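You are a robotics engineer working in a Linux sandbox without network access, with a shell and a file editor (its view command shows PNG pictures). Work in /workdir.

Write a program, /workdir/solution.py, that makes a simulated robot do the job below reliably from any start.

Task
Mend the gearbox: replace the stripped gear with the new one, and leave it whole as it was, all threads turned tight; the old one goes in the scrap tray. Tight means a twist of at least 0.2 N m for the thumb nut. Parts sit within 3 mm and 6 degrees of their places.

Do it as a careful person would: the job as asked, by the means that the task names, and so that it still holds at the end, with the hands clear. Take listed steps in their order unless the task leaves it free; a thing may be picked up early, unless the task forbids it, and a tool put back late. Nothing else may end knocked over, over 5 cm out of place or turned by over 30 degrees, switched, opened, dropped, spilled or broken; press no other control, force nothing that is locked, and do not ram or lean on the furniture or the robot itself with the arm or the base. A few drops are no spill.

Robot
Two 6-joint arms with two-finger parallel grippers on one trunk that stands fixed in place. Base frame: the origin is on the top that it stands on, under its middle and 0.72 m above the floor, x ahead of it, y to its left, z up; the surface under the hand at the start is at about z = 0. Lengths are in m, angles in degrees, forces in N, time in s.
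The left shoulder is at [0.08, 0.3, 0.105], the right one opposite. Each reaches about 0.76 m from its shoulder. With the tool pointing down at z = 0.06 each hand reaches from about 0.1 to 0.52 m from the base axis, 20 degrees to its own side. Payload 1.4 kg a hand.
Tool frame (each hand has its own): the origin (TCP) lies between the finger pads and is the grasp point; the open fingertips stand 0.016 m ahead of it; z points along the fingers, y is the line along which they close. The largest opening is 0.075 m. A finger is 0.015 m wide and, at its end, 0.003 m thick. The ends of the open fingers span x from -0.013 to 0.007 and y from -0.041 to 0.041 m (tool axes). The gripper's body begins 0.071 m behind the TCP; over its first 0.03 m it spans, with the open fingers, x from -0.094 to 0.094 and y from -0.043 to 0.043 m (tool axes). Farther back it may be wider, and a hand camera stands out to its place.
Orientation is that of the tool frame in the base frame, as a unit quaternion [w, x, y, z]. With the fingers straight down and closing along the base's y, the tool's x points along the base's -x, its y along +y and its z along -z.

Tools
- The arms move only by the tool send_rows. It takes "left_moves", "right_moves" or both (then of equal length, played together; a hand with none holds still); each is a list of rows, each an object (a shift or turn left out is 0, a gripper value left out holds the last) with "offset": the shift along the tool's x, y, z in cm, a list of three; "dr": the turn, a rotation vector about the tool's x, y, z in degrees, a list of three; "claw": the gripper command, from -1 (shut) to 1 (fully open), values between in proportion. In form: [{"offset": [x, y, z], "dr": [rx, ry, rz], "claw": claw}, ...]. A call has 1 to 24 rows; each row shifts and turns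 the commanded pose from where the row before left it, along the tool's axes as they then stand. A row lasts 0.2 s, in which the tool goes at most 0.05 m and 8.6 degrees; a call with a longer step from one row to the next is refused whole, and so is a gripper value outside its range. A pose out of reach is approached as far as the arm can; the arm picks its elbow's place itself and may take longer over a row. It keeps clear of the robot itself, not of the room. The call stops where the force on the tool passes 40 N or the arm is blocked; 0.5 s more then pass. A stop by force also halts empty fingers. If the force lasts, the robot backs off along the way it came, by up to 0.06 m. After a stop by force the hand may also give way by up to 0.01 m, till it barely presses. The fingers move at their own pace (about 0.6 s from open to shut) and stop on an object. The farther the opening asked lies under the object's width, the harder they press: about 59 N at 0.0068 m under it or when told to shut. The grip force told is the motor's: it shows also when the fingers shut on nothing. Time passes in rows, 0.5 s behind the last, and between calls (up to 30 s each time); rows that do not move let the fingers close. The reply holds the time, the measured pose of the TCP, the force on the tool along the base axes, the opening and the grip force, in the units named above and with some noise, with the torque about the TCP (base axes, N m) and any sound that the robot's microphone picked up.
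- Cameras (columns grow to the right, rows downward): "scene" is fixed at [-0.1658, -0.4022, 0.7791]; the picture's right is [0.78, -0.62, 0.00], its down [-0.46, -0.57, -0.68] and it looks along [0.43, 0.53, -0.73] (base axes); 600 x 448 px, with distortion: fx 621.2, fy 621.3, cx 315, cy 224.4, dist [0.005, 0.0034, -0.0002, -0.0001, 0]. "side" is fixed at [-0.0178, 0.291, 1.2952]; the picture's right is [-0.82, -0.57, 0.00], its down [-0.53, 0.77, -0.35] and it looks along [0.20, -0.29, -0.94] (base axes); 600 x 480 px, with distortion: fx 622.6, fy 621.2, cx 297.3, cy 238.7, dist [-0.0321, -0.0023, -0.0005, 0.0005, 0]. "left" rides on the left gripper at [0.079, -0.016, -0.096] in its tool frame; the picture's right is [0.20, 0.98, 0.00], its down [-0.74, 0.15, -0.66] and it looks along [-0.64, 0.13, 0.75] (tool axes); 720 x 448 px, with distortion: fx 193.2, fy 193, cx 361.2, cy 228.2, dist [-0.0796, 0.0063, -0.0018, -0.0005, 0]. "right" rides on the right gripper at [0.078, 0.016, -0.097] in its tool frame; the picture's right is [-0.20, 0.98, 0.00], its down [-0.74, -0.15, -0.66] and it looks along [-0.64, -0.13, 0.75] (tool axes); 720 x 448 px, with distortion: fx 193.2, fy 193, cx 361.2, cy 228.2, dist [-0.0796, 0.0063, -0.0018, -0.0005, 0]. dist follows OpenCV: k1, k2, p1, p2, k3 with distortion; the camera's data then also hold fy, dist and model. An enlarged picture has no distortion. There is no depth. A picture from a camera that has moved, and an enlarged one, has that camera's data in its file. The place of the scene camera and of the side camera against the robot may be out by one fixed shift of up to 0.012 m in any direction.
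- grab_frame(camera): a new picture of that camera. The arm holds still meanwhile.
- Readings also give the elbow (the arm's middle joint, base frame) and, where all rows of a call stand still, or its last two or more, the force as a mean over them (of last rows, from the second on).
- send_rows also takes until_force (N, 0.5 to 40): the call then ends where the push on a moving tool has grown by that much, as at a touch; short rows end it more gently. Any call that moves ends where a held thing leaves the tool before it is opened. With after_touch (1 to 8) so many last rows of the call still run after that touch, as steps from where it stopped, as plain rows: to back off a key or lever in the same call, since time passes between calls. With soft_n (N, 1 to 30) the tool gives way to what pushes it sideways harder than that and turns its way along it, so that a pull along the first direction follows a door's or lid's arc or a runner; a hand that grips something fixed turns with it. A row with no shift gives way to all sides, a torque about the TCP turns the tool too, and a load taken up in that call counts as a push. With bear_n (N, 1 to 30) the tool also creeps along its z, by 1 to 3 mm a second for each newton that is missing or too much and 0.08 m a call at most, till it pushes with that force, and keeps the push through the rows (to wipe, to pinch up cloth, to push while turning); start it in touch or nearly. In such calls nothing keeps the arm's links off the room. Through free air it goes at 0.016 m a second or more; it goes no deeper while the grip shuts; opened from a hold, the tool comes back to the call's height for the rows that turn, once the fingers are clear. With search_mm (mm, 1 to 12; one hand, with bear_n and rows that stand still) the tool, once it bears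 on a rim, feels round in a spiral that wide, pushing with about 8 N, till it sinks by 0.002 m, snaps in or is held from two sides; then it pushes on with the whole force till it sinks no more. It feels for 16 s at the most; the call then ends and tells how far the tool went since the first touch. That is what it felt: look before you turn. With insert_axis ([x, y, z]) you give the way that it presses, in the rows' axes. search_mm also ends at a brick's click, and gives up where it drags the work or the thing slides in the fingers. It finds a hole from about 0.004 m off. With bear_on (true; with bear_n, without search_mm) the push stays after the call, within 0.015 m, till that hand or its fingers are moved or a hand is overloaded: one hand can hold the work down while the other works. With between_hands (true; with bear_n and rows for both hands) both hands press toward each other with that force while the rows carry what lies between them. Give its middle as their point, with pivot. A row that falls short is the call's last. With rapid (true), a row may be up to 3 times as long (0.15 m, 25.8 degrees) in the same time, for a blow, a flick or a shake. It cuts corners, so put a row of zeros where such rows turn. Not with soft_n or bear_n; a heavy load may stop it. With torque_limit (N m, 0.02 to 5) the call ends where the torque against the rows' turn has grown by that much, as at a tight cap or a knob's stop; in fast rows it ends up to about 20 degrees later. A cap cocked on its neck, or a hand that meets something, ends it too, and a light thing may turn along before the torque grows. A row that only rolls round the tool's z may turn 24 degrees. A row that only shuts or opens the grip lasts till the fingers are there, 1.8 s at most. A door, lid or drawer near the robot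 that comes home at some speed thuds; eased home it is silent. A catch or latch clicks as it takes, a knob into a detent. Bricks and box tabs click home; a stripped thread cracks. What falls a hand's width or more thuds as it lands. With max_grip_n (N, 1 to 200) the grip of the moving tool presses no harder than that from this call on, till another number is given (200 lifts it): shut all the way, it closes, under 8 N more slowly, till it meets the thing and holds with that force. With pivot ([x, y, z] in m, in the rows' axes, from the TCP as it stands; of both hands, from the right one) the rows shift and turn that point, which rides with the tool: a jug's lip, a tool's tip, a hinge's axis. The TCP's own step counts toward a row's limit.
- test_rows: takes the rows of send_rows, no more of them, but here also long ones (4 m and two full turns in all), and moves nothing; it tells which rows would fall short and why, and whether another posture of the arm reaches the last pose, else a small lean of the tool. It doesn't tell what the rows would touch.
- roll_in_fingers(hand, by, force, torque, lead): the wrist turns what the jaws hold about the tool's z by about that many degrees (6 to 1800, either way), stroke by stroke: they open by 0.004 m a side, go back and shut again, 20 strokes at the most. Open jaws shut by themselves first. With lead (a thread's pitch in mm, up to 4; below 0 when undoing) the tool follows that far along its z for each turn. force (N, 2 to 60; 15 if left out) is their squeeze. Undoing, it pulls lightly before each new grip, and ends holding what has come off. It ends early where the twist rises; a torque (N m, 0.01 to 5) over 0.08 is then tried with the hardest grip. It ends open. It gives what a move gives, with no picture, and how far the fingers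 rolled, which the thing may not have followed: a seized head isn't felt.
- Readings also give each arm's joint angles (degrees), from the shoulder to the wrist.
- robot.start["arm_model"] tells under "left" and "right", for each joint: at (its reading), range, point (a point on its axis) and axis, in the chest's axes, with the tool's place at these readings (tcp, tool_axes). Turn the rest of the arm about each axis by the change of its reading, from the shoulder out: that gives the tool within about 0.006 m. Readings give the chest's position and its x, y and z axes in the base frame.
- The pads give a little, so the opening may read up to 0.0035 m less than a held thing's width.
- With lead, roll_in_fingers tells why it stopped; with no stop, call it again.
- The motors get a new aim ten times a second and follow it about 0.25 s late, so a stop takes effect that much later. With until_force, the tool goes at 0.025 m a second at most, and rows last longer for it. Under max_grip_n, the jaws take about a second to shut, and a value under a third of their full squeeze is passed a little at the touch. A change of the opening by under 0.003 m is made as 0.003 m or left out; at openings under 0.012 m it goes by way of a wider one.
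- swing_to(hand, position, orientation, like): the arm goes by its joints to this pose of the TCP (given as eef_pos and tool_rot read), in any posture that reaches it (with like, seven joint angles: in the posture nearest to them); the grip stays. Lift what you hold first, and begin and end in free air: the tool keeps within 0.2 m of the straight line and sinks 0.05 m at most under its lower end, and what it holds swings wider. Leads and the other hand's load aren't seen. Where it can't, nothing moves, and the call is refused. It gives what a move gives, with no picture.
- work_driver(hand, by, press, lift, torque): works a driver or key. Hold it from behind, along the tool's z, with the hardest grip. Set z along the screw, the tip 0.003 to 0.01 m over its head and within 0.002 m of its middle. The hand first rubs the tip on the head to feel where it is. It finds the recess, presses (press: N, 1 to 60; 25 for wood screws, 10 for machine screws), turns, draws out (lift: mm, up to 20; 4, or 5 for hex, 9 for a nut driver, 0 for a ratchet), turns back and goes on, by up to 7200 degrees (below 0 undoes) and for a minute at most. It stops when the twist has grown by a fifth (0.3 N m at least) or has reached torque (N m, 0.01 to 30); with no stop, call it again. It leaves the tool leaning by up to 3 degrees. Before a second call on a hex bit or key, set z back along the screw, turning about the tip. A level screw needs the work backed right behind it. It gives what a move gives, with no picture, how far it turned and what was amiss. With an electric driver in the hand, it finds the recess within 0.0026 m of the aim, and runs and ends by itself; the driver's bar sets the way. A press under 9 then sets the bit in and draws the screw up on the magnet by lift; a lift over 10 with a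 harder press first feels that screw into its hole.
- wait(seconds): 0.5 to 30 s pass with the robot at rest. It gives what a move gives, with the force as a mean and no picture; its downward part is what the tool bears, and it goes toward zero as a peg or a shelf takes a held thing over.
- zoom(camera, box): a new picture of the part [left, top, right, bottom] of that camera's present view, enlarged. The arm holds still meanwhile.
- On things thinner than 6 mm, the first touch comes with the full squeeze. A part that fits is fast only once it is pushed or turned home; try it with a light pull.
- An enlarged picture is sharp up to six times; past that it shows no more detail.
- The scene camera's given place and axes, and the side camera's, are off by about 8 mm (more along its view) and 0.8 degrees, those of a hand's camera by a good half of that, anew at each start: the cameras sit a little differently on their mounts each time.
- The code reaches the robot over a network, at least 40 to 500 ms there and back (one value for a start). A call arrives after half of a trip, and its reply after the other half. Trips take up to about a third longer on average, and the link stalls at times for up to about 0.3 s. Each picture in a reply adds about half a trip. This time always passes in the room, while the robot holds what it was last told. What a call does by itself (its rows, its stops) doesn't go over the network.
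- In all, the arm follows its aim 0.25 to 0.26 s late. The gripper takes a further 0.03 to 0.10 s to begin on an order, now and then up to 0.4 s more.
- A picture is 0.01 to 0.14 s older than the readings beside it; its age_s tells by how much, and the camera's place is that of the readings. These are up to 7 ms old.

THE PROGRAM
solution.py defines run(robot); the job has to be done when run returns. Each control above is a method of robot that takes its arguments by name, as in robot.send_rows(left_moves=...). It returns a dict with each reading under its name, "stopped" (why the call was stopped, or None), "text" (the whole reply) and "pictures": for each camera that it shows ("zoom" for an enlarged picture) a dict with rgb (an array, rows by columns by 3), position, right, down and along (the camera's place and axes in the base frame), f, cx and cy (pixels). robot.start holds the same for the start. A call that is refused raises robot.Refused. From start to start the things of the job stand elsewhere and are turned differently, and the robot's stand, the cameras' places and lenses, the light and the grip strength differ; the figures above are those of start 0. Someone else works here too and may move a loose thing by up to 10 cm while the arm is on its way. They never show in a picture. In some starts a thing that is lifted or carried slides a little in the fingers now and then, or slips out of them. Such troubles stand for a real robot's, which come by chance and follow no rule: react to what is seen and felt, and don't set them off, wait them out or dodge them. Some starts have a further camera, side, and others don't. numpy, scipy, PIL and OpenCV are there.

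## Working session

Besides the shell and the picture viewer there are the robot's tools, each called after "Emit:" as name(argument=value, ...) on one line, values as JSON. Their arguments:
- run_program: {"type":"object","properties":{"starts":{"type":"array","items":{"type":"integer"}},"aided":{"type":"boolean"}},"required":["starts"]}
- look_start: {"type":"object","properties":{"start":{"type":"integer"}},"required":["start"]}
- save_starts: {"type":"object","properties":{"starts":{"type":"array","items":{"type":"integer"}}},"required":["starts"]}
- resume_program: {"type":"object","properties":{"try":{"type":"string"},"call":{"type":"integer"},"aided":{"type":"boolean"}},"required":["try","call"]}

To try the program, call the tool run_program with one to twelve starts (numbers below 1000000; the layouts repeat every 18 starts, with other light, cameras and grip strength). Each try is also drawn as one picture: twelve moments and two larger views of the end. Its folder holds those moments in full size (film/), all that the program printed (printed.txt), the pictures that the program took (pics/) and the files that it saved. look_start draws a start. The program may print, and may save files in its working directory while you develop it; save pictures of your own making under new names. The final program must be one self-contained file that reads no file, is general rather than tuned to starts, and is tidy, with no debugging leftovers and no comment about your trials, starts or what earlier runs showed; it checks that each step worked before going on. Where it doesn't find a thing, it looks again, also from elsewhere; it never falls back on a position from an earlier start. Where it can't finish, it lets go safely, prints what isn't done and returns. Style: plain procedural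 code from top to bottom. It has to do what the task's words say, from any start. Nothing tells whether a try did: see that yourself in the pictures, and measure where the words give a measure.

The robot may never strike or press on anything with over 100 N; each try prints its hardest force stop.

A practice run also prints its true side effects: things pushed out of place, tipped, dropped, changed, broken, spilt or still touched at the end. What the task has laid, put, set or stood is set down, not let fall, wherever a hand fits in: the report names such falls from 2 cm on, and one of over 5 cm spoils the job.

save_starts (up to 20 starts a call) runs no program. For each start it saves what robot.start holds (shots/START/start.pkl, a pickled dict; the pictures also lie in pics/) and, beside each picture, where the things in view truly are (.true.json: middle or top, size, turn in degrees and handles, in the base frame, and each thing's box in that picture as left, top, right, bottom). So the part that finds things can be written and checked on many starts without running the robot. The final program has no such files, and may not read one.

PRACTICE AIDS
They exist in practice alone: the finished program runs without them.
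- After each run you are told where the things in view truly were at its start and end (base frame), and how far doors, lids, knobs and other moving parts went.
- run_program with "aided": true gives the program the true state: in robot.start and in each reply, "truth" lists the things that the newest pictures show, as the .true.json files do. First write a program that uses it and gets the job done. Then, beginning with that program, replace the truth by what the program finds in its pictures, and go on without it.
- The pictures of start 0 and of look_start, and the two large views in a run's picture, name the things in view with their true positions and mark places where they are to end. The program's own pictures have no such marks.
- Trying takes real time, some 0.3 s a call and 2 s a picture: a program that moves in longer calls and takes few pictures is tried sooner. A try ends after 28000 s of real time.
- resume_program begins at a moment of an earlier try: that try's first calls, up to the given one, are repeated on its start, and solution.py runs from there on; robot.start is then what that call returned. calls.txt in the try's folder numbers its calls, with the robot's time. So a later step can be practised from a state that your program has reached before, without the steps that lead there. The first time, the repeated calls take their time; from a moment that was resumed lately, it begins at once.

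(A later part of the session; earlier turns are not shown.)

Emit:
run_program(starts=[1000,1001,1002,1003,1004,1005,1006,1007], aided=false)

```text
start 1000: the program ran to its end; ended at 1763 s after 952 calls; force stops 0; side effects: none; picture: runs/052_start1000/film.png
truly, at the start (base frame, m): gearbox base middle [0.2, -0.009, 0.038], turned -109.0 degrees; output gear middle [0.18, -0.066, 0.054], turned -109.0 degrees; gear middle [0.284, -0.214, 0.016], turned 152.0 degrees; blue gear middle [0.208, 0.014, 0.04], turned -109.0 degrees; pillar middle [0.163, -0.115, 0.035], turned -109.0 degrees; gearbox cover middle [0.2, -0.009, 0.063], turned -109.0 degrees; thumb nut middle [0.237, 0.096, 0.07], turned -109.0 degrees; thumb nut middle [0.163, -0.115, 0.07], turned -109.0 degrees; winch motor middle [0.222, 0.054, 0.082], turned -109.0 degrees; spool middle [0.18, -0.066, 0.088], turned -109.0 degrees; stripped gear middle [0.194, -0.026, 0.03], turned -109.0 degrees; scrap tray top [0.324, 0.26, 0.004], turned -87.0 degrees; leaflet middle [0.53, -0.197, 0.133], turned -109.0 degrees; scrap tray middle [0.324, 0.26, 0.015], turned -87.0 degrees
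truly, at the end (base frame, m): gearbox base middle [0.201, -0.009, 0.038], turned -111.0 degrees; output gear middle [0.18, -0.065, 0.054], turned -111.0 degrees; gear middle [0.194, -0.026, 0.03], turned 44.0 degrees; blue gear middle [0.209, 0.014, 0.04], turned -111.0 degrees; spacer middle [0.194, -0.026, 0.05], turned -110.0 degrees; pillar middle [0.24, 0.096, 0.035], turned -111.0 degrees; gearbox cover middle [0.201, -0.009, 0.063], turned -111.0 degrees; thumb nut middle [0.24, 0.096, 0.07], turned 144.0 degrees; thumb nut middle [0.161, -0.114, 0.07], turned -104.0 degrees; winch motor middle [0.224, 0.053, 0.082], turned -111.0 degrees; spool middle [0.18, -0.065, 0.088], turned -111.0 degrees; stripped gear middle [0.322, 0.264, 0.02], turned 115.0 degrees; scrap tray top [0.324, 0.26, 0.004], turned -87.0 degrees; scrap tray middle [0.324, 0.26, 0.015], turned -87.0 degrees; leaflet middle [0.53, -0.197, 0.133], turned -109.0 degrees
The gearbox is mended, and the stripped gear lies in the scrap tray.

start 1001: the program ran to its end; ended at 1689 s after 1174 calls; force stops 0; side effects: none; picture: runs/052_start1001/film.png
truly, at the start (base frame, m): gearbox base middle [0.324, 0.014, 0.038], turned -109.0 degrees; output gear middle [0.304, -0.043, 0.054], turned -109.0 degrees; spacer middle [0.332, 0.037, 0.019], turned -109.0 degrees; gear middle [0.347, -0.265, 0.016], turned 147.0 degrees; blue gear middle [0.332, 0.037, 0.04], turned -109.0 degrees; pillar middle [0.36, 0.12, 0.035], turned -109.0 degrees; pillar middle [0.288, -0.092, 0.035], turned -109.0 degrees; gearbox cover middle [0.324, 0.014, 0.063], turned -109.0 degrees; shaft collar middle [0.304, -0.043, 0.068], turned -109.0 degrees; thumb nut middle [0.36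, 0.12, 0.07], turned -109.0 degrees; thumb nut middle [0.288, -0.092, 0.07], turned -109.0 degrees; winch motor middle [0.345, 0.077, 0.082], turned -109.0 degrees; spool middle [0.304, -0.043, 0.088], turned -109.0 degrees; stripped gear middle [0.318, -0.003, 0.03], turned -109.0 degrees; scrap tray top [0.324, 0.26, 0.004], turned -87.0 degrees; scrap tray middle [0.324, 0.26, 0.015], turned -87.0 degrees
truly, at the end (base frame, m): gearbox base middle [0.328, 0.016, 0.038], turned -107.0 degrees; output gear middle [0.311, -0.042, 0.054], turned -103.0 degrees; spacer middle [0.336, 0.039, 0.019], turned -107.0 degrees; gear middle [0.323, -0.001, 0.03], turned 27.0 degrees; blue gear middle [0.335, 0.039, 0.04], turned -106.0 degrees; pillar middle [0.361, 0.123, 0.035], turned -107.0 degrees; pillar middle [0.296, -0.092, 0.035], turned -107.0 degrees; gearbox cover middle [0.328, 0.016, 0.063], turned -107.0 degrees; shaft collar middle [0.311, -0.042, 0.068], turned -106.0 degrees; thumb nut middle [0.361, 0.123, 0.07], turned 58.0 degrees; thumb nut middle [0.296, -0.092, 0.07], turned 125.0 degrees; winch motor middle [0.347, 0.08, 0.082], turned -107.0 degrees; spool middle [0.311, -0.042, 0.088], turned -102.0 degrees; stripped gear middle [0.321, 0.26, 0.02], turned 97.0 degrees; scrap tray top [0.324, 0.26, 0.004], turned -87.0 degrees; scrap tray middle [0.324, 0.26, 0.015], turned -87.0 degrees
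The gearbox is mended, and the stripped gear lies in the scrap tray.

start 1002: the program ran to its end; ended at 1602 s after 1034 calls; force stops 0; side effects: none; picture: runs/052_start1002/film.png
truly, at the start (base frame, m): gearbox base middle [0.332, -0.098, 0.038], turned -85.0 degrees; output gear middle [0.337, -0.158, 0.054], turned -85.0 degrees; gear middle [0.159, -0.222, 0.016], turned -127.0 degrees; blue gear middle [0.33, -0.073, 0.04], turned -85.0 degrees; pillar middle [0.323, 0.014, 0.035], turned -85.0 degrees; pillar middle [0.342, -0.209, 0.035], turned -85.0 degrees; gearbox cover middle [0.332, -0.098, 0.063], turned -85.0 degrees; shaft collar middle [0.337, -0.158, 0.068], turned -85.0 degrees; thumb nut middle [0.323, 0.014, 0.07], turned -85.0 degrees; thumb nut middle [0.342, -0.209, 0.07], turned -85.0 degrees; winch motor middle [0.327, -0.031, 0.082], turned -85.0 degrees; spool middle [0.337, -0.158, 0.088], turned -85.0 degrees; stripped gear middle [0.334, -0.115, 0.03], turned -85.0 degrees; scrap tray top [0.274, 0.21, 0.004], turned -87.0 degrees; scrap tray middle [0.274, 0.21, 0.015], turned -87.0 degrees; leaflet middle [0.535, -0.012, 0.133], turned -97.0 degrees
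truly, at the end (base frame, m): gearbox base middle [0.331, -0.096, 0.038], turned -86.0 degrees; output gear middle [0.336, -0.157, 0.054], turned -83.0 degrees; spacer middle [0.33, -0.072, 0.019], turned -85.0 degrees; gear middle [0.333, -0.114, 0.03], turned 142.0 degrees; blue gear middle [0.33, -0.072, 0.04], turned -85.0 degrees; pillar middle [0.323, 0.015, 0.035], turned -86.0 degrees; pillar middle [0.34, -0.208, 0.035], turned -86.0 degrees; gearbox cover middle [0.332, -0.097, 0.063], turned -86.0 degrees; shaft collar middle [0.336, -0.156, 0.068], turned -85.0 degrees; thumb nut middle [0.323, 0.015, 0.07], turned 14.0 degrees; thumb nut middle [0.34, -0.208, 0.07], turned 169.0 degrees; winch motor middle [0.327, -0.03, 0.082], turned -87.0 degrees; spool middle [0.336, -0.157, 0.088], turned -82.0 degrees; stripped gear middle [0.271, 0.207, 0.02], turned 112.0 degrees; scrap tray top [0.274, 0.21, 0.004], turned -87.0 degrees; scrap tray middle [0.274, 0.21, 0.015], turned -87.0 degrees
The gearbox is mended, and the stripped gear lies in the scrap tray.

start 1003: the program ran to its end; ended at 2140 s after 1249 calls; force stops 0; side effects: none; picture: runs/052_start1003/film.png
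truly, at the start (base frame, m): gearbox base middle [0.266, 0.033, 0.038], turned -121.0 degrees; output gear middle [0.234, -0.019, 0.054], turned -121.0 degrees; gear middle [0.22, -0.217, 0.016], turned 25.0 degrees; blue gear middle [0.279, 0.054, 0.04], turned -121.0 degrees; pillar middle [0.324, 0.128, 0.035], turned -121.0 degrees; pillar middle [0.207, -0.063, 0.035], turned -121.0 degrees; gearbox cover middle [0.266, 0.033, 0.063], turned -121.0 degrees; shaft collar middle [0.234, -0.019, 0.068], turned -121.0 degrees; thumb nut middle [0.324, 0.128, 0.07], turned -121.0 degrees; thumb nut middle [0.207, -0.063, 0.07], turned -121.0 degrees; winch motor middle [0.301, 0.09, 0.082], turned -121.0 degrees; spool middle [0.234, -0.019, 0.088], turned -121.0 degrees; stripped gear middle [0.256, 0.018, 0.03], turned -121.0 degrees; scrap tray top [0.274, 0.31, 0.004], turned -87.0 degrees; scrap tray middle [0.274, 0.31, 0.015], turned -87.0 degrees; leaflet middle [0.498, -0.153, 0.133], turned -91.0 degrees
truly, at the end (base frame, m): gearbox base middle [0.27, 0.029, 0.038], turned -126.0 degrees; output gear middle [0.235, -0.02, 0.054], turned -122.0 degrees; gear middle [0.26, 0.014, 0.03], turned 128.0 degrees; blue gear middle [0.285, 0.048, 0.04], turned -127.0 degrees; spacer middle [0.26, 0.014, 0.05], turned -118.0 degrees; pillar middle [0.336, 0.119, 0.035], turned -126.0 degrees; pillar middle [0.203, -0.062, 0.035], turned -126.0 degrees; gearbox cover middle [0.27, 0.028, 0.063], turned -126.0 degrees; shaft collar middle [0.234, -0.02, 0.068], turned -126.0 degrees; thumb nut middle [0.336, 0.119, 0.07], turned -88.0 degrees; thumb nut middle [0.204, -0.062, 0.07], turned -10.0 degrees; winch motor middle [0.31, 0.082, 0.082], turned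 -125.0 degrees; spool middle [0.235, -0.02, 0.088], turned -121.0 degrees; stripped gear middle [0.27, 0.311, 0.02], turned 127.0 degrees; scrap tray middle [0.274, 0.31, 0.015], turned -87.0 degrees; leaflet middle [0.498, -0.153, 0.133], turned -91.0 degrees
The gearbox is mended, and the stripped gear lies in the scrap tray.

start 1004: the program ran to its end; ended at 1577 s after 1115 calls; force stops 0; side effects: none; picture: runs/052_start1004/film.png
truly, at the start (base frame, m): gearbox base middle [0.375, -0.167, 0.038], turned -104.0 degrees; output gear middle [0.36, -0.226, 0.054], turned -104.0 degrees; spacer middle [0.381, -0.143, 0.019], turned -104.0 degrees; gear middle [0.233, -0.08, 0.016], turned 77.0 degrees; blue gear middle [0.381, -0.143, 0.04], turned -104.0 degrees; pillar middle [0.402, -0.059, 0.035], turned -104.0 degrees; pillar middle [0.347, -0.276, 0.035], turned -104.0 degrees; gearbox cover middle [0.375, -0.167, 0.063], turned -104.0 degrees; shaft collar middle [0.36, -0.226, 0.068], turned -104.0 degrees; thumb nut middle [0.402, -0.059, 0.07], turned -104.0 degrees; thumb nut middle [0.347, -0.276, 0.07], turned -104.0 degrees; winch motor middle [0.391, -0.102, 0.082], turned -104.0 degrees; spool middle [0.36, -0.226, 0.088], turned -104.0 degrees; stripped gear middle [0.37, -0.184, 0.03], turned -104.0 degrees; scrap tray top [0.324, 0.26, 0.004], turned -87.0 degrees; scrap tray middle [0.324, 0.26, 0.015], turned -87.0 degrees
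truly, at the end (base frame, m): gearbox base middle [0.373, -0.166, 0.038], turned -108.0 degrees; output gear middle [0.355, -0.223, 0.054], turned -104.0 degrees; gear middle [0.368, -0.183, 0.03], turned -61.0 degrees; blue gear middle [0.381, -0.143, 0.04], turned -108.0 degrees; spacer middle [0.368, -0.183, 0.05], turned -106.0 degrees; pillar middle [0.408, -0.06, 0.035], turned -108.0 degrees; pillar middle [0.339, -0.273, 0.035], turned -108.0 degrees; gearbox cover middle [0.373, -0.167, 0.063], turned -108.0 degrees; shaft collar middle [0.355, -0.224, 0.068], turned -107.0 degrees; thumb nut middle [0.408, -0.06, 0.07], turned -30.0 degrees; thumb nut middle [0.339, -0.273, 0.07], turned 178.0 degrees; winch motor middle [0.394, -0.103, 0.082], turned -108.0 degrees; spool middle [0.355, -0.223, 0.088], turned -105.0 degrees; stripped gear middle [0.32, 0.26, 0.02], turned 83.0 degrees; scrap tray top [0.324, 0.26, 0.004], turned -87.0 degrees; scrap tray middle [0.324, 0.26, 0.015], turned -87.0 degrees
The gearbox is mended, and the stripped gear lies in the scrap tray.

start 1005: the program ran to its end; ended at 1766 s after 991 calls; force stops 0; side effects: none; picture: runs/052_start1005/film.png
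truly, at the start (base frame, m): gearbox base middle [0.303, 0.208, 0.038], turned -50.0 degrees; output gear middle [0.342, 0.162, 0.054], turned -50.0 degrees; gear middle [0.297, -0.03, 0.016], turned 21.0 degrees; blue gear middle [0.287, 0.227, 0.04], turned -50.0 degrees; pillar middle [0.23, 0.293, 0.035], turned -50.0 degrees; pillar middle [0.375, 0.123, 0.035], turned -50.0 degrees; gearbox cover middle [0.303, 0.208, 0.063], turned -50.0 degrees; thumb nut middle [0.23, 0.293, 0.07], turned -50.0 degrees; thumb nut middle [0.375, 0.123, 0.07], turned -50.0 degrees; winch motor middle [0.259, 0.259, 0.082], turned -50.0 degrees; spool middle [0.342, 0.162, 0.088], turned -50.0 degrees; stripped gear middle [0.314, 0.195, 0.03], turned -50.0 degrees; scrap tray top [0.274, 0.56, 0.004], turned -87.0 degrees; leaflet middle [0.556, 0.152, 0.133], turned -94.0 degrees; scrap tray middle [0.274, 0.56, 0.015], turned -87.0 degrees
truly, at the end (base frame, m): gearbox base middle [0.303, 0.199, 0.038], turned -46.0 degrees; output gear middle [0.345, 0.155, 0.054], turned -44.0 degrees; gear middle [0.316, 0.186, 0.03], turned 36.0 degrees; blue gear middle [0.286, 0.217, 0.04], turned -46.0 degrees; spacer middle [0.316, 0.186, 0.05], turned -42.0 degrees; pillar middle [0.226, 0.28, 0.035], turned -46.0 degrees; pillar middle [0.38, 0.118, 0.035], turned -47.0 degrees; gearbox cover middle [0.304, 0.199, 0.063], turned -47.0 degrees; shaft collar middle [0.345, 0.156, 0.068], turned -45.0 degrees; thumb nut middle [0.226, 0.281, 0.07], turned -172.0 degrees; thumb nut middle [0.38, 0.118, 0.07], turned -101.0 degrees; winch motor middle [0.258, 0.248, 0.082], turned -47.0 degrees; spool middle [0.345, 0.155, 0.088], turned 136.0 degrees; stripped gear middle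 [0.273, 0.561, 0.02], turned 52.0 degrees; scrap tray top [0.274, 0.56, 0.004], turned -87.0 degrees; scrap tray middle [0.274, 0.56, 0.015], turned -87.0 degrees
The gearbox is mended, and the stripped gear lies in the scrap tray.

start 1006: the program ran to its end; ended at 1576 s after 973 calls; force stops 0; side effects: none; picture: runs/052_start1006/film.png
truly, at the start (base frame, m): gearbox base middle [0.259, 0.069, 0.038], turned -55.0 degrees; output gear middle [0.294, 0.02, 0.054], turned -55.0 degrees; gear middle [0.378, -0.297, 0.016], turned -47.0 degrees; blue gear middle [0.245, 0.089, 0.04], turned -55.0 degrees; pillar middle [0.195, 0.161, 0.035], turned -55.0 degrees; pillar middle [0.324, -0.023, 0.035], turned -55.0 degrees; gearbox cover middle [0.259, 0.069, 0.063], turned -55.0 degrees; shaft collar middle [0.294, 0.02, 0.068], turned -55.0 degrees; thumb nut middle [0.195, 0.161, 0.07], turned -55.0 degrees; thumb nut middle [0.324, -0.023, 0.07], turned -55.0 degrees; winch motor middle [0.221, 0.124, 0.082], turned -55.0 degrees; spool middle [0.294, 0.02, 0.088], turned -55.0 degrees; stripped gear middle [0.27, 0.054, 0.03], turned -55.0 degrees; scrap tray top [0.324, 0.36, 0.004], turned -87.0 degrees; scrap tray middle [0.324, 0.36, 0.015], turned -87.0 degrees; leaflet middle [0.548, 0.081, 0.133], turned -93.0 degrees
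truly, at the end (base frame, m): gearbox base middle [0.26, 0.069, 0.038], turned -55.0 degrees; output gear middle [0.294, 0.02, 0.054], turned -51.0 degrees; gear middle [0.27, 0.055, 0.03], turned -101.0 degrees; blue gear middle [0.245, 0.089, 0.04], turned -55.0 degrees; spacer middle [0.27, 0.055, 0.05], turned -56.0 degrees; pillar middle [0.196, 0.161, 0.035], turned -55.0 degrees; gearbox cover middle [0.26, 0.069, 0.063], turned -55.0 degrees; thumb nut middle [0.195, 0.161, 0.07], turned 176.0 degrees; thumb nut middle [0.324, -0.023, 0.07], turned -110.0 degrees; winch motor middle [0.222, 0.124, 0.082], turned -55.0 degrees; spool middle [0.294, 0.02, 0.088], turned -51.0 degrees; stripped gear middle [0.323, 0.363, 0.02], turned 145.0 degrees; scrap tray top [0.324, 0.36, 0.004], turned -87.0 degrees; scrap tray middle [0.324, 0.36, 0.015], turned -87.0 degrees
The gearbox is mended, and the stripped gear lies in the scrap tray.

start 1007: the program ran to its end; ended at 1546 s after 1056 calls; force stops 0; side effects: none; picture: runs/052_start1007/film.png
truly, at the start (base frame, m): gearbox base middle [0.313, 0.288, 0.038], turned -128.0 degrees; output gear middle [0.276, 0.24, 0.054], turned -128.0 degrees; spacer middle [0.328, 0.307, 0.019], turned -128.0 degrees; gear middle [0.253, -0.063, 0.016], turned -104.0 degrees; blue gear middle [0.328, 0.307, 0.04], turned -128.0 degrees; pillar middle [0.381, 0.376, 0.035], turned -128.0 degrees; pillar middle [0.244, 0.199, 0.035], turned -128.0 degrees; gearbox cover middle [0.313, 0.288, 0.063], turned -128.0 degrees; shaft collar middle [0.276, 0.24, 0.068], turned -128.0 degrees; thumb nut middle [0.381, 0.376, 0.07], turned -128.0 degrees; thumb nut middle [0.244, 0.199, 0.07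], turned -128.0 degrees; winch motor middle [0.354, 0.341, 0.082], turned -128.0 degrees; spool middle [0.276, 0.24, 0.088], turned -128.0 degrees; stripped gear middle [0.302, 0.273, 0.03], turned -128.0 degrees; scrap tray top [0.274, 0.51, 0.004], turned -87.0 degrees; leaflet middle [0.559, 0.081, 0.133], turned -93.0 degrees
truly, at the end (base frame, m): gearbox base middle [0.31, 0.289, 0.038], turned -129.0 degrees; output gear middle [0.272, 0.242, 0.054], turned -129.0 degrees; spacer middle [0.325, 0.308, 0.019], turned -129.0 degrees; gear middle [0.299, 0.275, 0.03], turned 137.0 degrees; blue gear middle [0.325, 0.308, 0.04], turned -129.0 degrees; spacer middle [0.299, 0.275, 0.05], turned -130.0 degrees; pillar middle [0.38, 0.376, 0.035], turned -129.0 degrees; pillar middle [0.239, 0.202, 0.035], turned -129.0 degrees; gearbox cover middle [0.309, 0.289, 0.063], turned -129.0 degrees; shaft collar middle [0.271, 0.242, 0.068], turned -129.0 degrees; thumb nut middle [0.38, 0.376, 0.07], turned 120.0 degrees; thumb nut middle [0.239, 0.202, 0.07], turned -136.0 degrees; winch motor middle [0.351, 0.341, 0.082], turned -129.0 degrees; spool middle [0.272, 0.242, 0.088], turned -129.0 degrees; stripped gear middle [0.276, 0.513, 0.02], turned 89.0 degrees; scrap tray top [0.274, 0.51, 0.004], turned -87.0 degrees
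The gearbox is mended, and the stripped gear lies in the scrap tray.
```

View /workdir/runs/052_start1005/film.png

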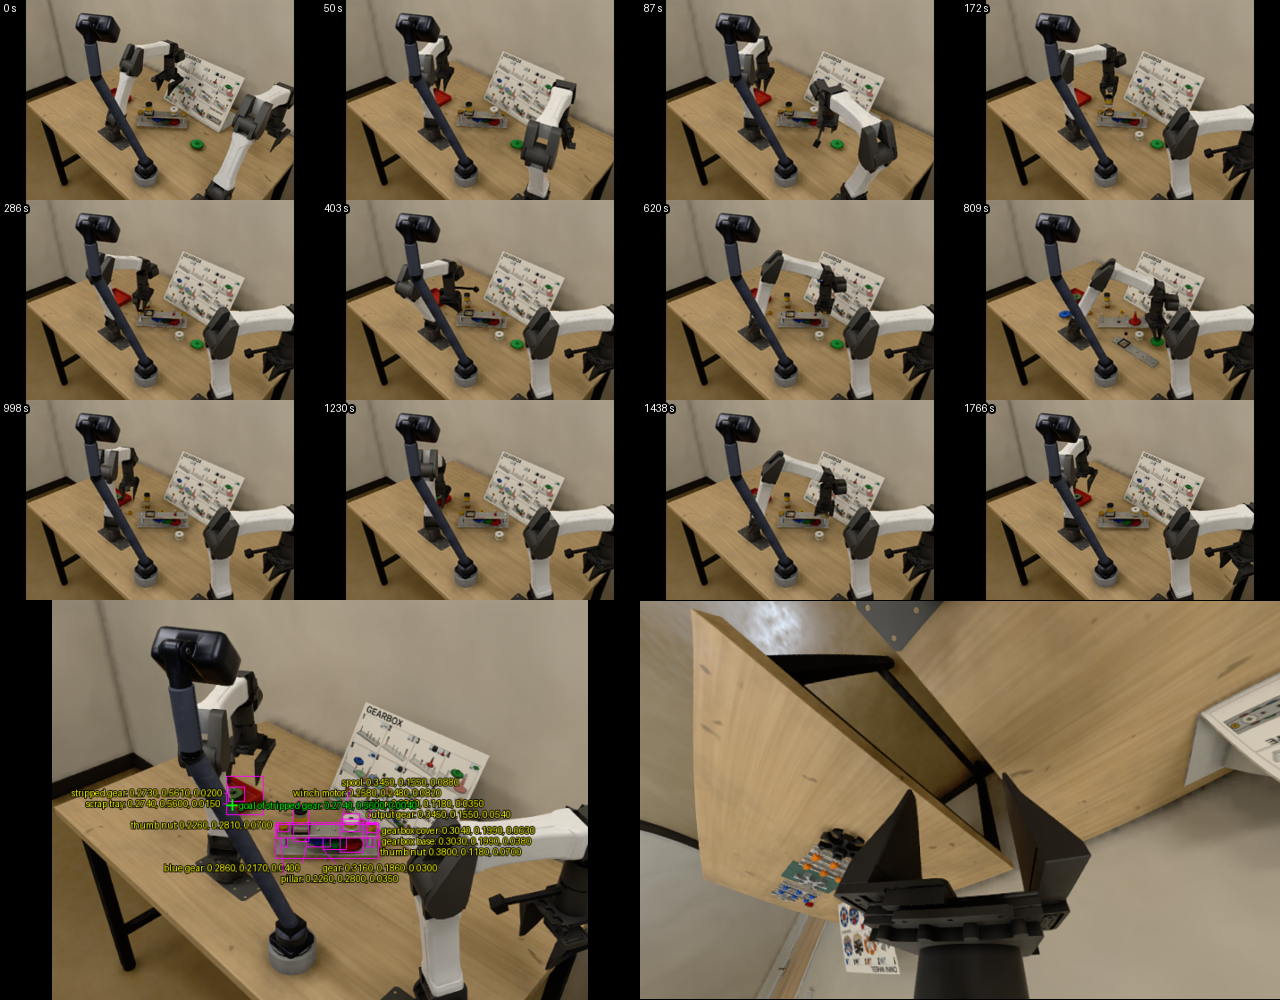

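```bash
cd /workdir && ls runs/052_start1003 runs/052_start1003/film && head -c 1500 runs/052_start1003/calls.txt && echo ... && tail -n 5 runs/052_start1003/calls.txt | cut -c1-400; cat runs/052_start1003/printed.txt; cat t22.py; cat dev/debug.py; cat dev/full.py
```

```text
runs/052_start1003:
calls.txt
film
film.png
pics
printed.txt
solution.py

runs/052_start1003/film:
00_0s.png
01_52s.png
02_116s.png
03_210s.png
04_328s.png
05_507s.png
06_737s.png
07_914s.png
08_1129s.png
09_1462s.png
10_1804s.png
11_2140s.png
1 0.9 s swing_to
2 3.6 s send_rows
3 4.7 s send_rows
4 5.1 s zoom
5 6.8 s send_rows
6 7.2 s zoom
7 8.9 s swing_to
8 11.4 s send_rows
9 12.5 s send_rows
10 12.9 s zoom
11 14.6 s send_rows
12 14.9 s zoom
13 16.7 s swing_to
14 18.0 s send_rows
15 19.1 s swing_to
16 20.2 s send_rows
17 20.6 s grab_frame
18 21.9 s swing_to
19 24.6 s send_rows
20 24.9 s grab_frame
21 26.2 s swing_to
22 29.1 s send_rows
23 29.5 s grab_frame
24 30.8 s swing_to
25 34.9 s send_rows
26 36.0 s swing_to
27 37.7 s send_rows
28 38.1 s grab_frame
29 39.4 s swing_to
30 42.1 s send_rows
31 42.5 s grab_frame
32 43.8 s swing_to
33 46.7 s send_rows
34 47.1 s grab_frame
35 52.5 s swing_to
36 56.6 s send_rows
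37 60.1 s send_rows
38 60.5 s grab_frame
39 62.7 s zoom
40 65.2 s send_rows
41 65.6 s grab_frame
42 66.2 s zoom
43 69.5 s send_rows
44 69.9 s grab_frame
45 70.5 s zoom
46 72.0 s swing_to
47 77.8 s send_rows
48 79.0 s send_rows
49 83.0 s send_rows
50 83.3 s grab_frame
51 85.8 s zoom
52 88.5 s send_rows
53 88.8 s grab_frame
54 89.4 s zoom
55 93.0 s send_rows
56 93.4 s grab_frame
57 94.0 s zoom
58 115.7 s swing_to
59 120.5 s send_rows
60 120.8 s zoom
61 122.7 s send_rows
62 123.0 s zoom
63 125.2 s send_rows
64 125.6 s zoom
65 128.0 s send_rows
66 129.3 s send_rows
67 130.6 s send_rows
68 131.9 s send_rows
69 132.3 s zoom
70 133.8 s swing_to
71 139.7 s send_rows
72 142.7 s send_rows
73 143.1 s zoom
74 144.5 s send_rows
75 145.9 s send_rows
76 147.0 s send_rows
77 148.1 s send_rows
78 149.4 s send_rows
79 150.9 s s...
1245 2128.6 s swing_to
1246 2130.2 s send_rows
1247 2131.3 s swing_to
1248 2137.2 s send_rows
1249 2140.1 s send_rows
The gearbox is mended, and the stripped gear lies in the scrap tray.
import sys,glob,pickle,re,numpy as np
for d in sorted(glob.glob('/workdir/runs/%s*'%sys.argv[1])):
    log=pickle.load(open(d+'/log.pkl','rb')); R={e['n']:e for e in log if 'reply' in e}
    lines=open(d+'/trace.txt').read().split('\n'); name=None; out=[]
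    for l in lines:
        if '=====' in l:
            if out: print(d[-3:],name[11:16],' '.join(out[-11:]))
            name=l.split('===== ')[1]; out=[]; y0=None
        m=re.match(r'\[(\d+) \d+s\] turned ([\d.]+) (\S+) (\S+) (\w+) \[(?:np.float64\()?([-\d.e]*)',l)
        if m and m.group(6):
            n=int(m.group(1)); s='%d'%(100*float(m.group(6)))
            if n+1 in R and R[n+1]['call']=='zoom':
                T=R[n+1]['reply']['truth']; b=[t for t in T if t['name']=='gearbox base']; h='left' if 'left_moves' in R[n]['args'] else 'right'; p=np.array(R[n]['reply'][h+'_eef_pos'])
                nut=min([t for t in T if t['name']=='thumb nut'],key=lambda t:np.linalg.norm(t['centre']-p),default=None)
                if b and nut:
                    y=nut['yaw']-b[0]['yaw']
                    if y0 is None: y0,b0=y,b[0]['yaw']
                    s+='@%d'%(-((y-y0+180)%360-180))+('b%d'%(b[0]['yaw']-b0) if b[0]['yaw']!=b0 else '')
            out.append(s)


# ======== development hooks
import pickle, time, os
from PIL import Image
np.set_printoptions(precision=2, suppress=True, linewidth=200)
UNIT = np.array([1000] * 3 + [1 / DEG] * 3)
DBG = {'n': 0, 'log': [], 'time': 0, 'pics': 0, 'text': ''}


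def say(*a):
    with open('trace.txt', 'a') as f:
        print('[%d %.0fs]' % (DBG['n'], DBG['time']), *a, file=f)


def spy(robot, first=0):
    DBG['n'] = first

    class Spy:
        Refused = robot.Refused
        start = robot.start

        def __getattr__(self, name):
            def method(**k):
                DBG['n'] += 1
                try:
                    r = getattr(robot, name)(**k)
                except robot.Refused as e:
                    say('REFUSED', name, e)
                    raise
                DBG['time'] = r.get('time', DBG['time'])
                DBG['text'] = r['text']
                extra = [l for l in r['text'].split('\n') if not l.startswith((' ', 'time', 'left_', 'right_', 'chest', 'taken', 'left joints', 'right joints', 'stops so far'))]
                if r['stopped'] or any(extra) and name not in ('zoom', 'grab_frame'):
                    say(name, (r['stopped'] or '')[:110], '|'.join(extra)[:300])
                for p in r.get('pictures', {}).values():
                    p['n'] = DBG['n']
                    p['file'] = 'p%04d.png' % DBG['n']
                    Image.fromarray(p['rgb']).save(p['file'], compress_level=1)
                DBG['log'].append({'n': DBG['n'], 'call': name, 'args': k, 'reply': {a: b for a, b in r.items() if a not in ('pictures', 'text')}})
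                return r
            return method
    return Spy()


def lean(pic):
    return {k: v for k, v in pic.items() if k not in ('rgb', 'tones', 'grain', 'colours')}


_find_shape = find_shape


def find_shape(pic, shape, guesses, others, spread, span):
    import sys
    fit = _find_shape(pic, shape, guesses, others, spread, span)
    f = sys._getframe(1)
    who = f.f_code.co_name
    if who in ('fit_part', '<listcomp>') and (who == 'fit_part' or f.f_back.f_code.co_name == 'fit_part') or DBG.get('quiet'):
        return fit
    note_fit(who, pic, shape, fit, guesses)
    return fit


_fit_part = fit_part


def fit_part(pic, name, guess, *a, **k):
    import sys
    fit = _fit_part(pic, name, guess, *a, **k)
    f = sys._getframe(1)
    f = f.f_back if f.f_code.co_name == '<listcomp>' else f
    if not DBG.get('quiet'):
        note_fit(f.f_code.co_name + ':' + name, pic, KINDS[name]['body'] + KINDS[name]['detail'], fit, [guess])
    return fit


def note_fit(who, pic, shape, fit, guesses):
    w = DBG.get('world')
    if 'n' in pic:
        say('  fit', who, 'p%d' % pic['n'], 'share %.2f good %d' % (fit['share'], fit['good']), untwist(inv(guesses[0]) @ fit['T']) * UNIT)
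        DBG['log'].append({'n': DBG['n'], 'fit': who, 'shape': [f for f in shape], 'pic': lean(pic), 'T': fit['T'], 'guess': guesses[0], 'share': fit['share'], 'info': fit['info'],
                           'inbox': [n for n, p in w['parts'].items() if p['where'] == 'box'] if w else [],
                           'arms': {h: {k: (v.copy() if hasattr(v, 'copy') else v) for k, v in a.items() if k in ('q', 'offset', 'mount', 'opening', 'holds', 'sent')} for h, a in w['arms'].items()} if w else {},
                           'inhand': {n: p['in hand'].copy() for n, p in w['parts'].items() if p['where'] == 'hand'} if w else {},
                           'box': box_pose(w) if w else None})


def checkpoint(world, tag=''):
    say('CHECKPOINT', tag)
    pickle.dump({k: v for k, v in world.items() if k != 'robot'}, open('ck%d.pkl' % DBG['n'], 'wb'))


def restore(robot, folder, n):
    world = pickle.load(open('/workdir/runs/%s/ck%d.pkl' % (folder, n), 'rb'))
    world['robot'] = spy(robot, n)
    DBG['world'] = world
    for a in world["arms"].values(): a.setdefault("lead", np.zeros(6)); a.setdefault("barred", [])
    return world


def snap(world, point, half=.07, camera='scene'):
    p = world['first'][camera]
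    c = apply(inv(camera_pose(p)), point)
    u = project(p, c)
    h = half * p['f'] / c[2]
    world['robot'].zoom(camera=camera, box=[int(u[0] - h), int(u[1] - h * .75), int(u[0] + h), int(u[1] + h * .75)])
    say('  snap', camera)


def dump():
    pickle.dump(DBG['log'], open('log.pkl', 'wb'))


def note_examined(world, name, view, pic, place, others, fits):
    import sys
    things = obstacles(world, ['leaflet', 'tray'])
    for f in fits[:1] + [f for f in fits if abs(f['pose'][:3, 2] @ fits[0]['pose'][:3, 2]) < .9 or name not in ('collar', 'spacer') and f['pose'][:3, 2] @ fits[0]['pose'][:3, 2] < .9][:1]:
        T = f['pose']
        say('  any way', name, 'p%d' % pic['n'], 'tilt %.0f share %.2f merit %.0f low %.0f clear %.0f colour %.2f' % (
            tilt_of(T) / DEG, f['share'], f['merit'], heights_of(name, T)[0] * 1000, 1000 * clearance(T, KINDS[name]['body'], things), f['colour']), T[:3, 3] * 1000)
    truth = [t for e in DBG['log'][-40:] if 'reply' in e and e['n'] == view['pic']['n'] for t in e['reply'].get('truth') or []]
    DBG['log'].append({'n': DBG['n'], 'examined': name, 'view': lean(view['pic']), 'pic': lean(pic), 'camera': view_pose(view), 'place': place, 'others': others,
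                       'T': fits[0]['T'], 'truth': truth, 'hiding': view['hiding']})


_bring, _run, _new_world = bring, run, new_world


def bring(world, name, place):
    say('=====', name, place)
    checkpoint(world, '%s %s' % (name, place))
    _bring(world, name, place)


def new_world(robot):
    DBG['world'] = _new_world(robot)
    return DBG['world']


def run(robot):
    try:
        _run(spy(robot))
    except Exception:
        import traceback; say(traceback.format_exc())
    finally:
        dump()
```

```bash
cd /workdir; cp solution.py old/final_v11.py; for d in runs/052_*; do echo -n "$d: "; grep grab_frame $d/calls.txt | awk '$1>60{printf "%s ", $1}'; echo; done; ls runs/052_start1003/pics | head -5; ls runs/052_start1003/pics | wc -l; df -h /workdir | tail -1; du -sh runs
```

```text
runs/052_start1000: 432 
runs/052_start1001: 528 
runs/052_start1002: 431 
runs/052_start1003: 304 307 527 552 555 
runs/052_start1004: 505 
runs/052_start1005: 416 934 938 943 
runs/052_start1006: 406 
runs/052_start1007: 451 475 478 
000_left.json
000_left.png
000_right.json
000_right.png
000_scene.json
686
/dev/vda        252G   25G   58G  30% /
23G	runs
```

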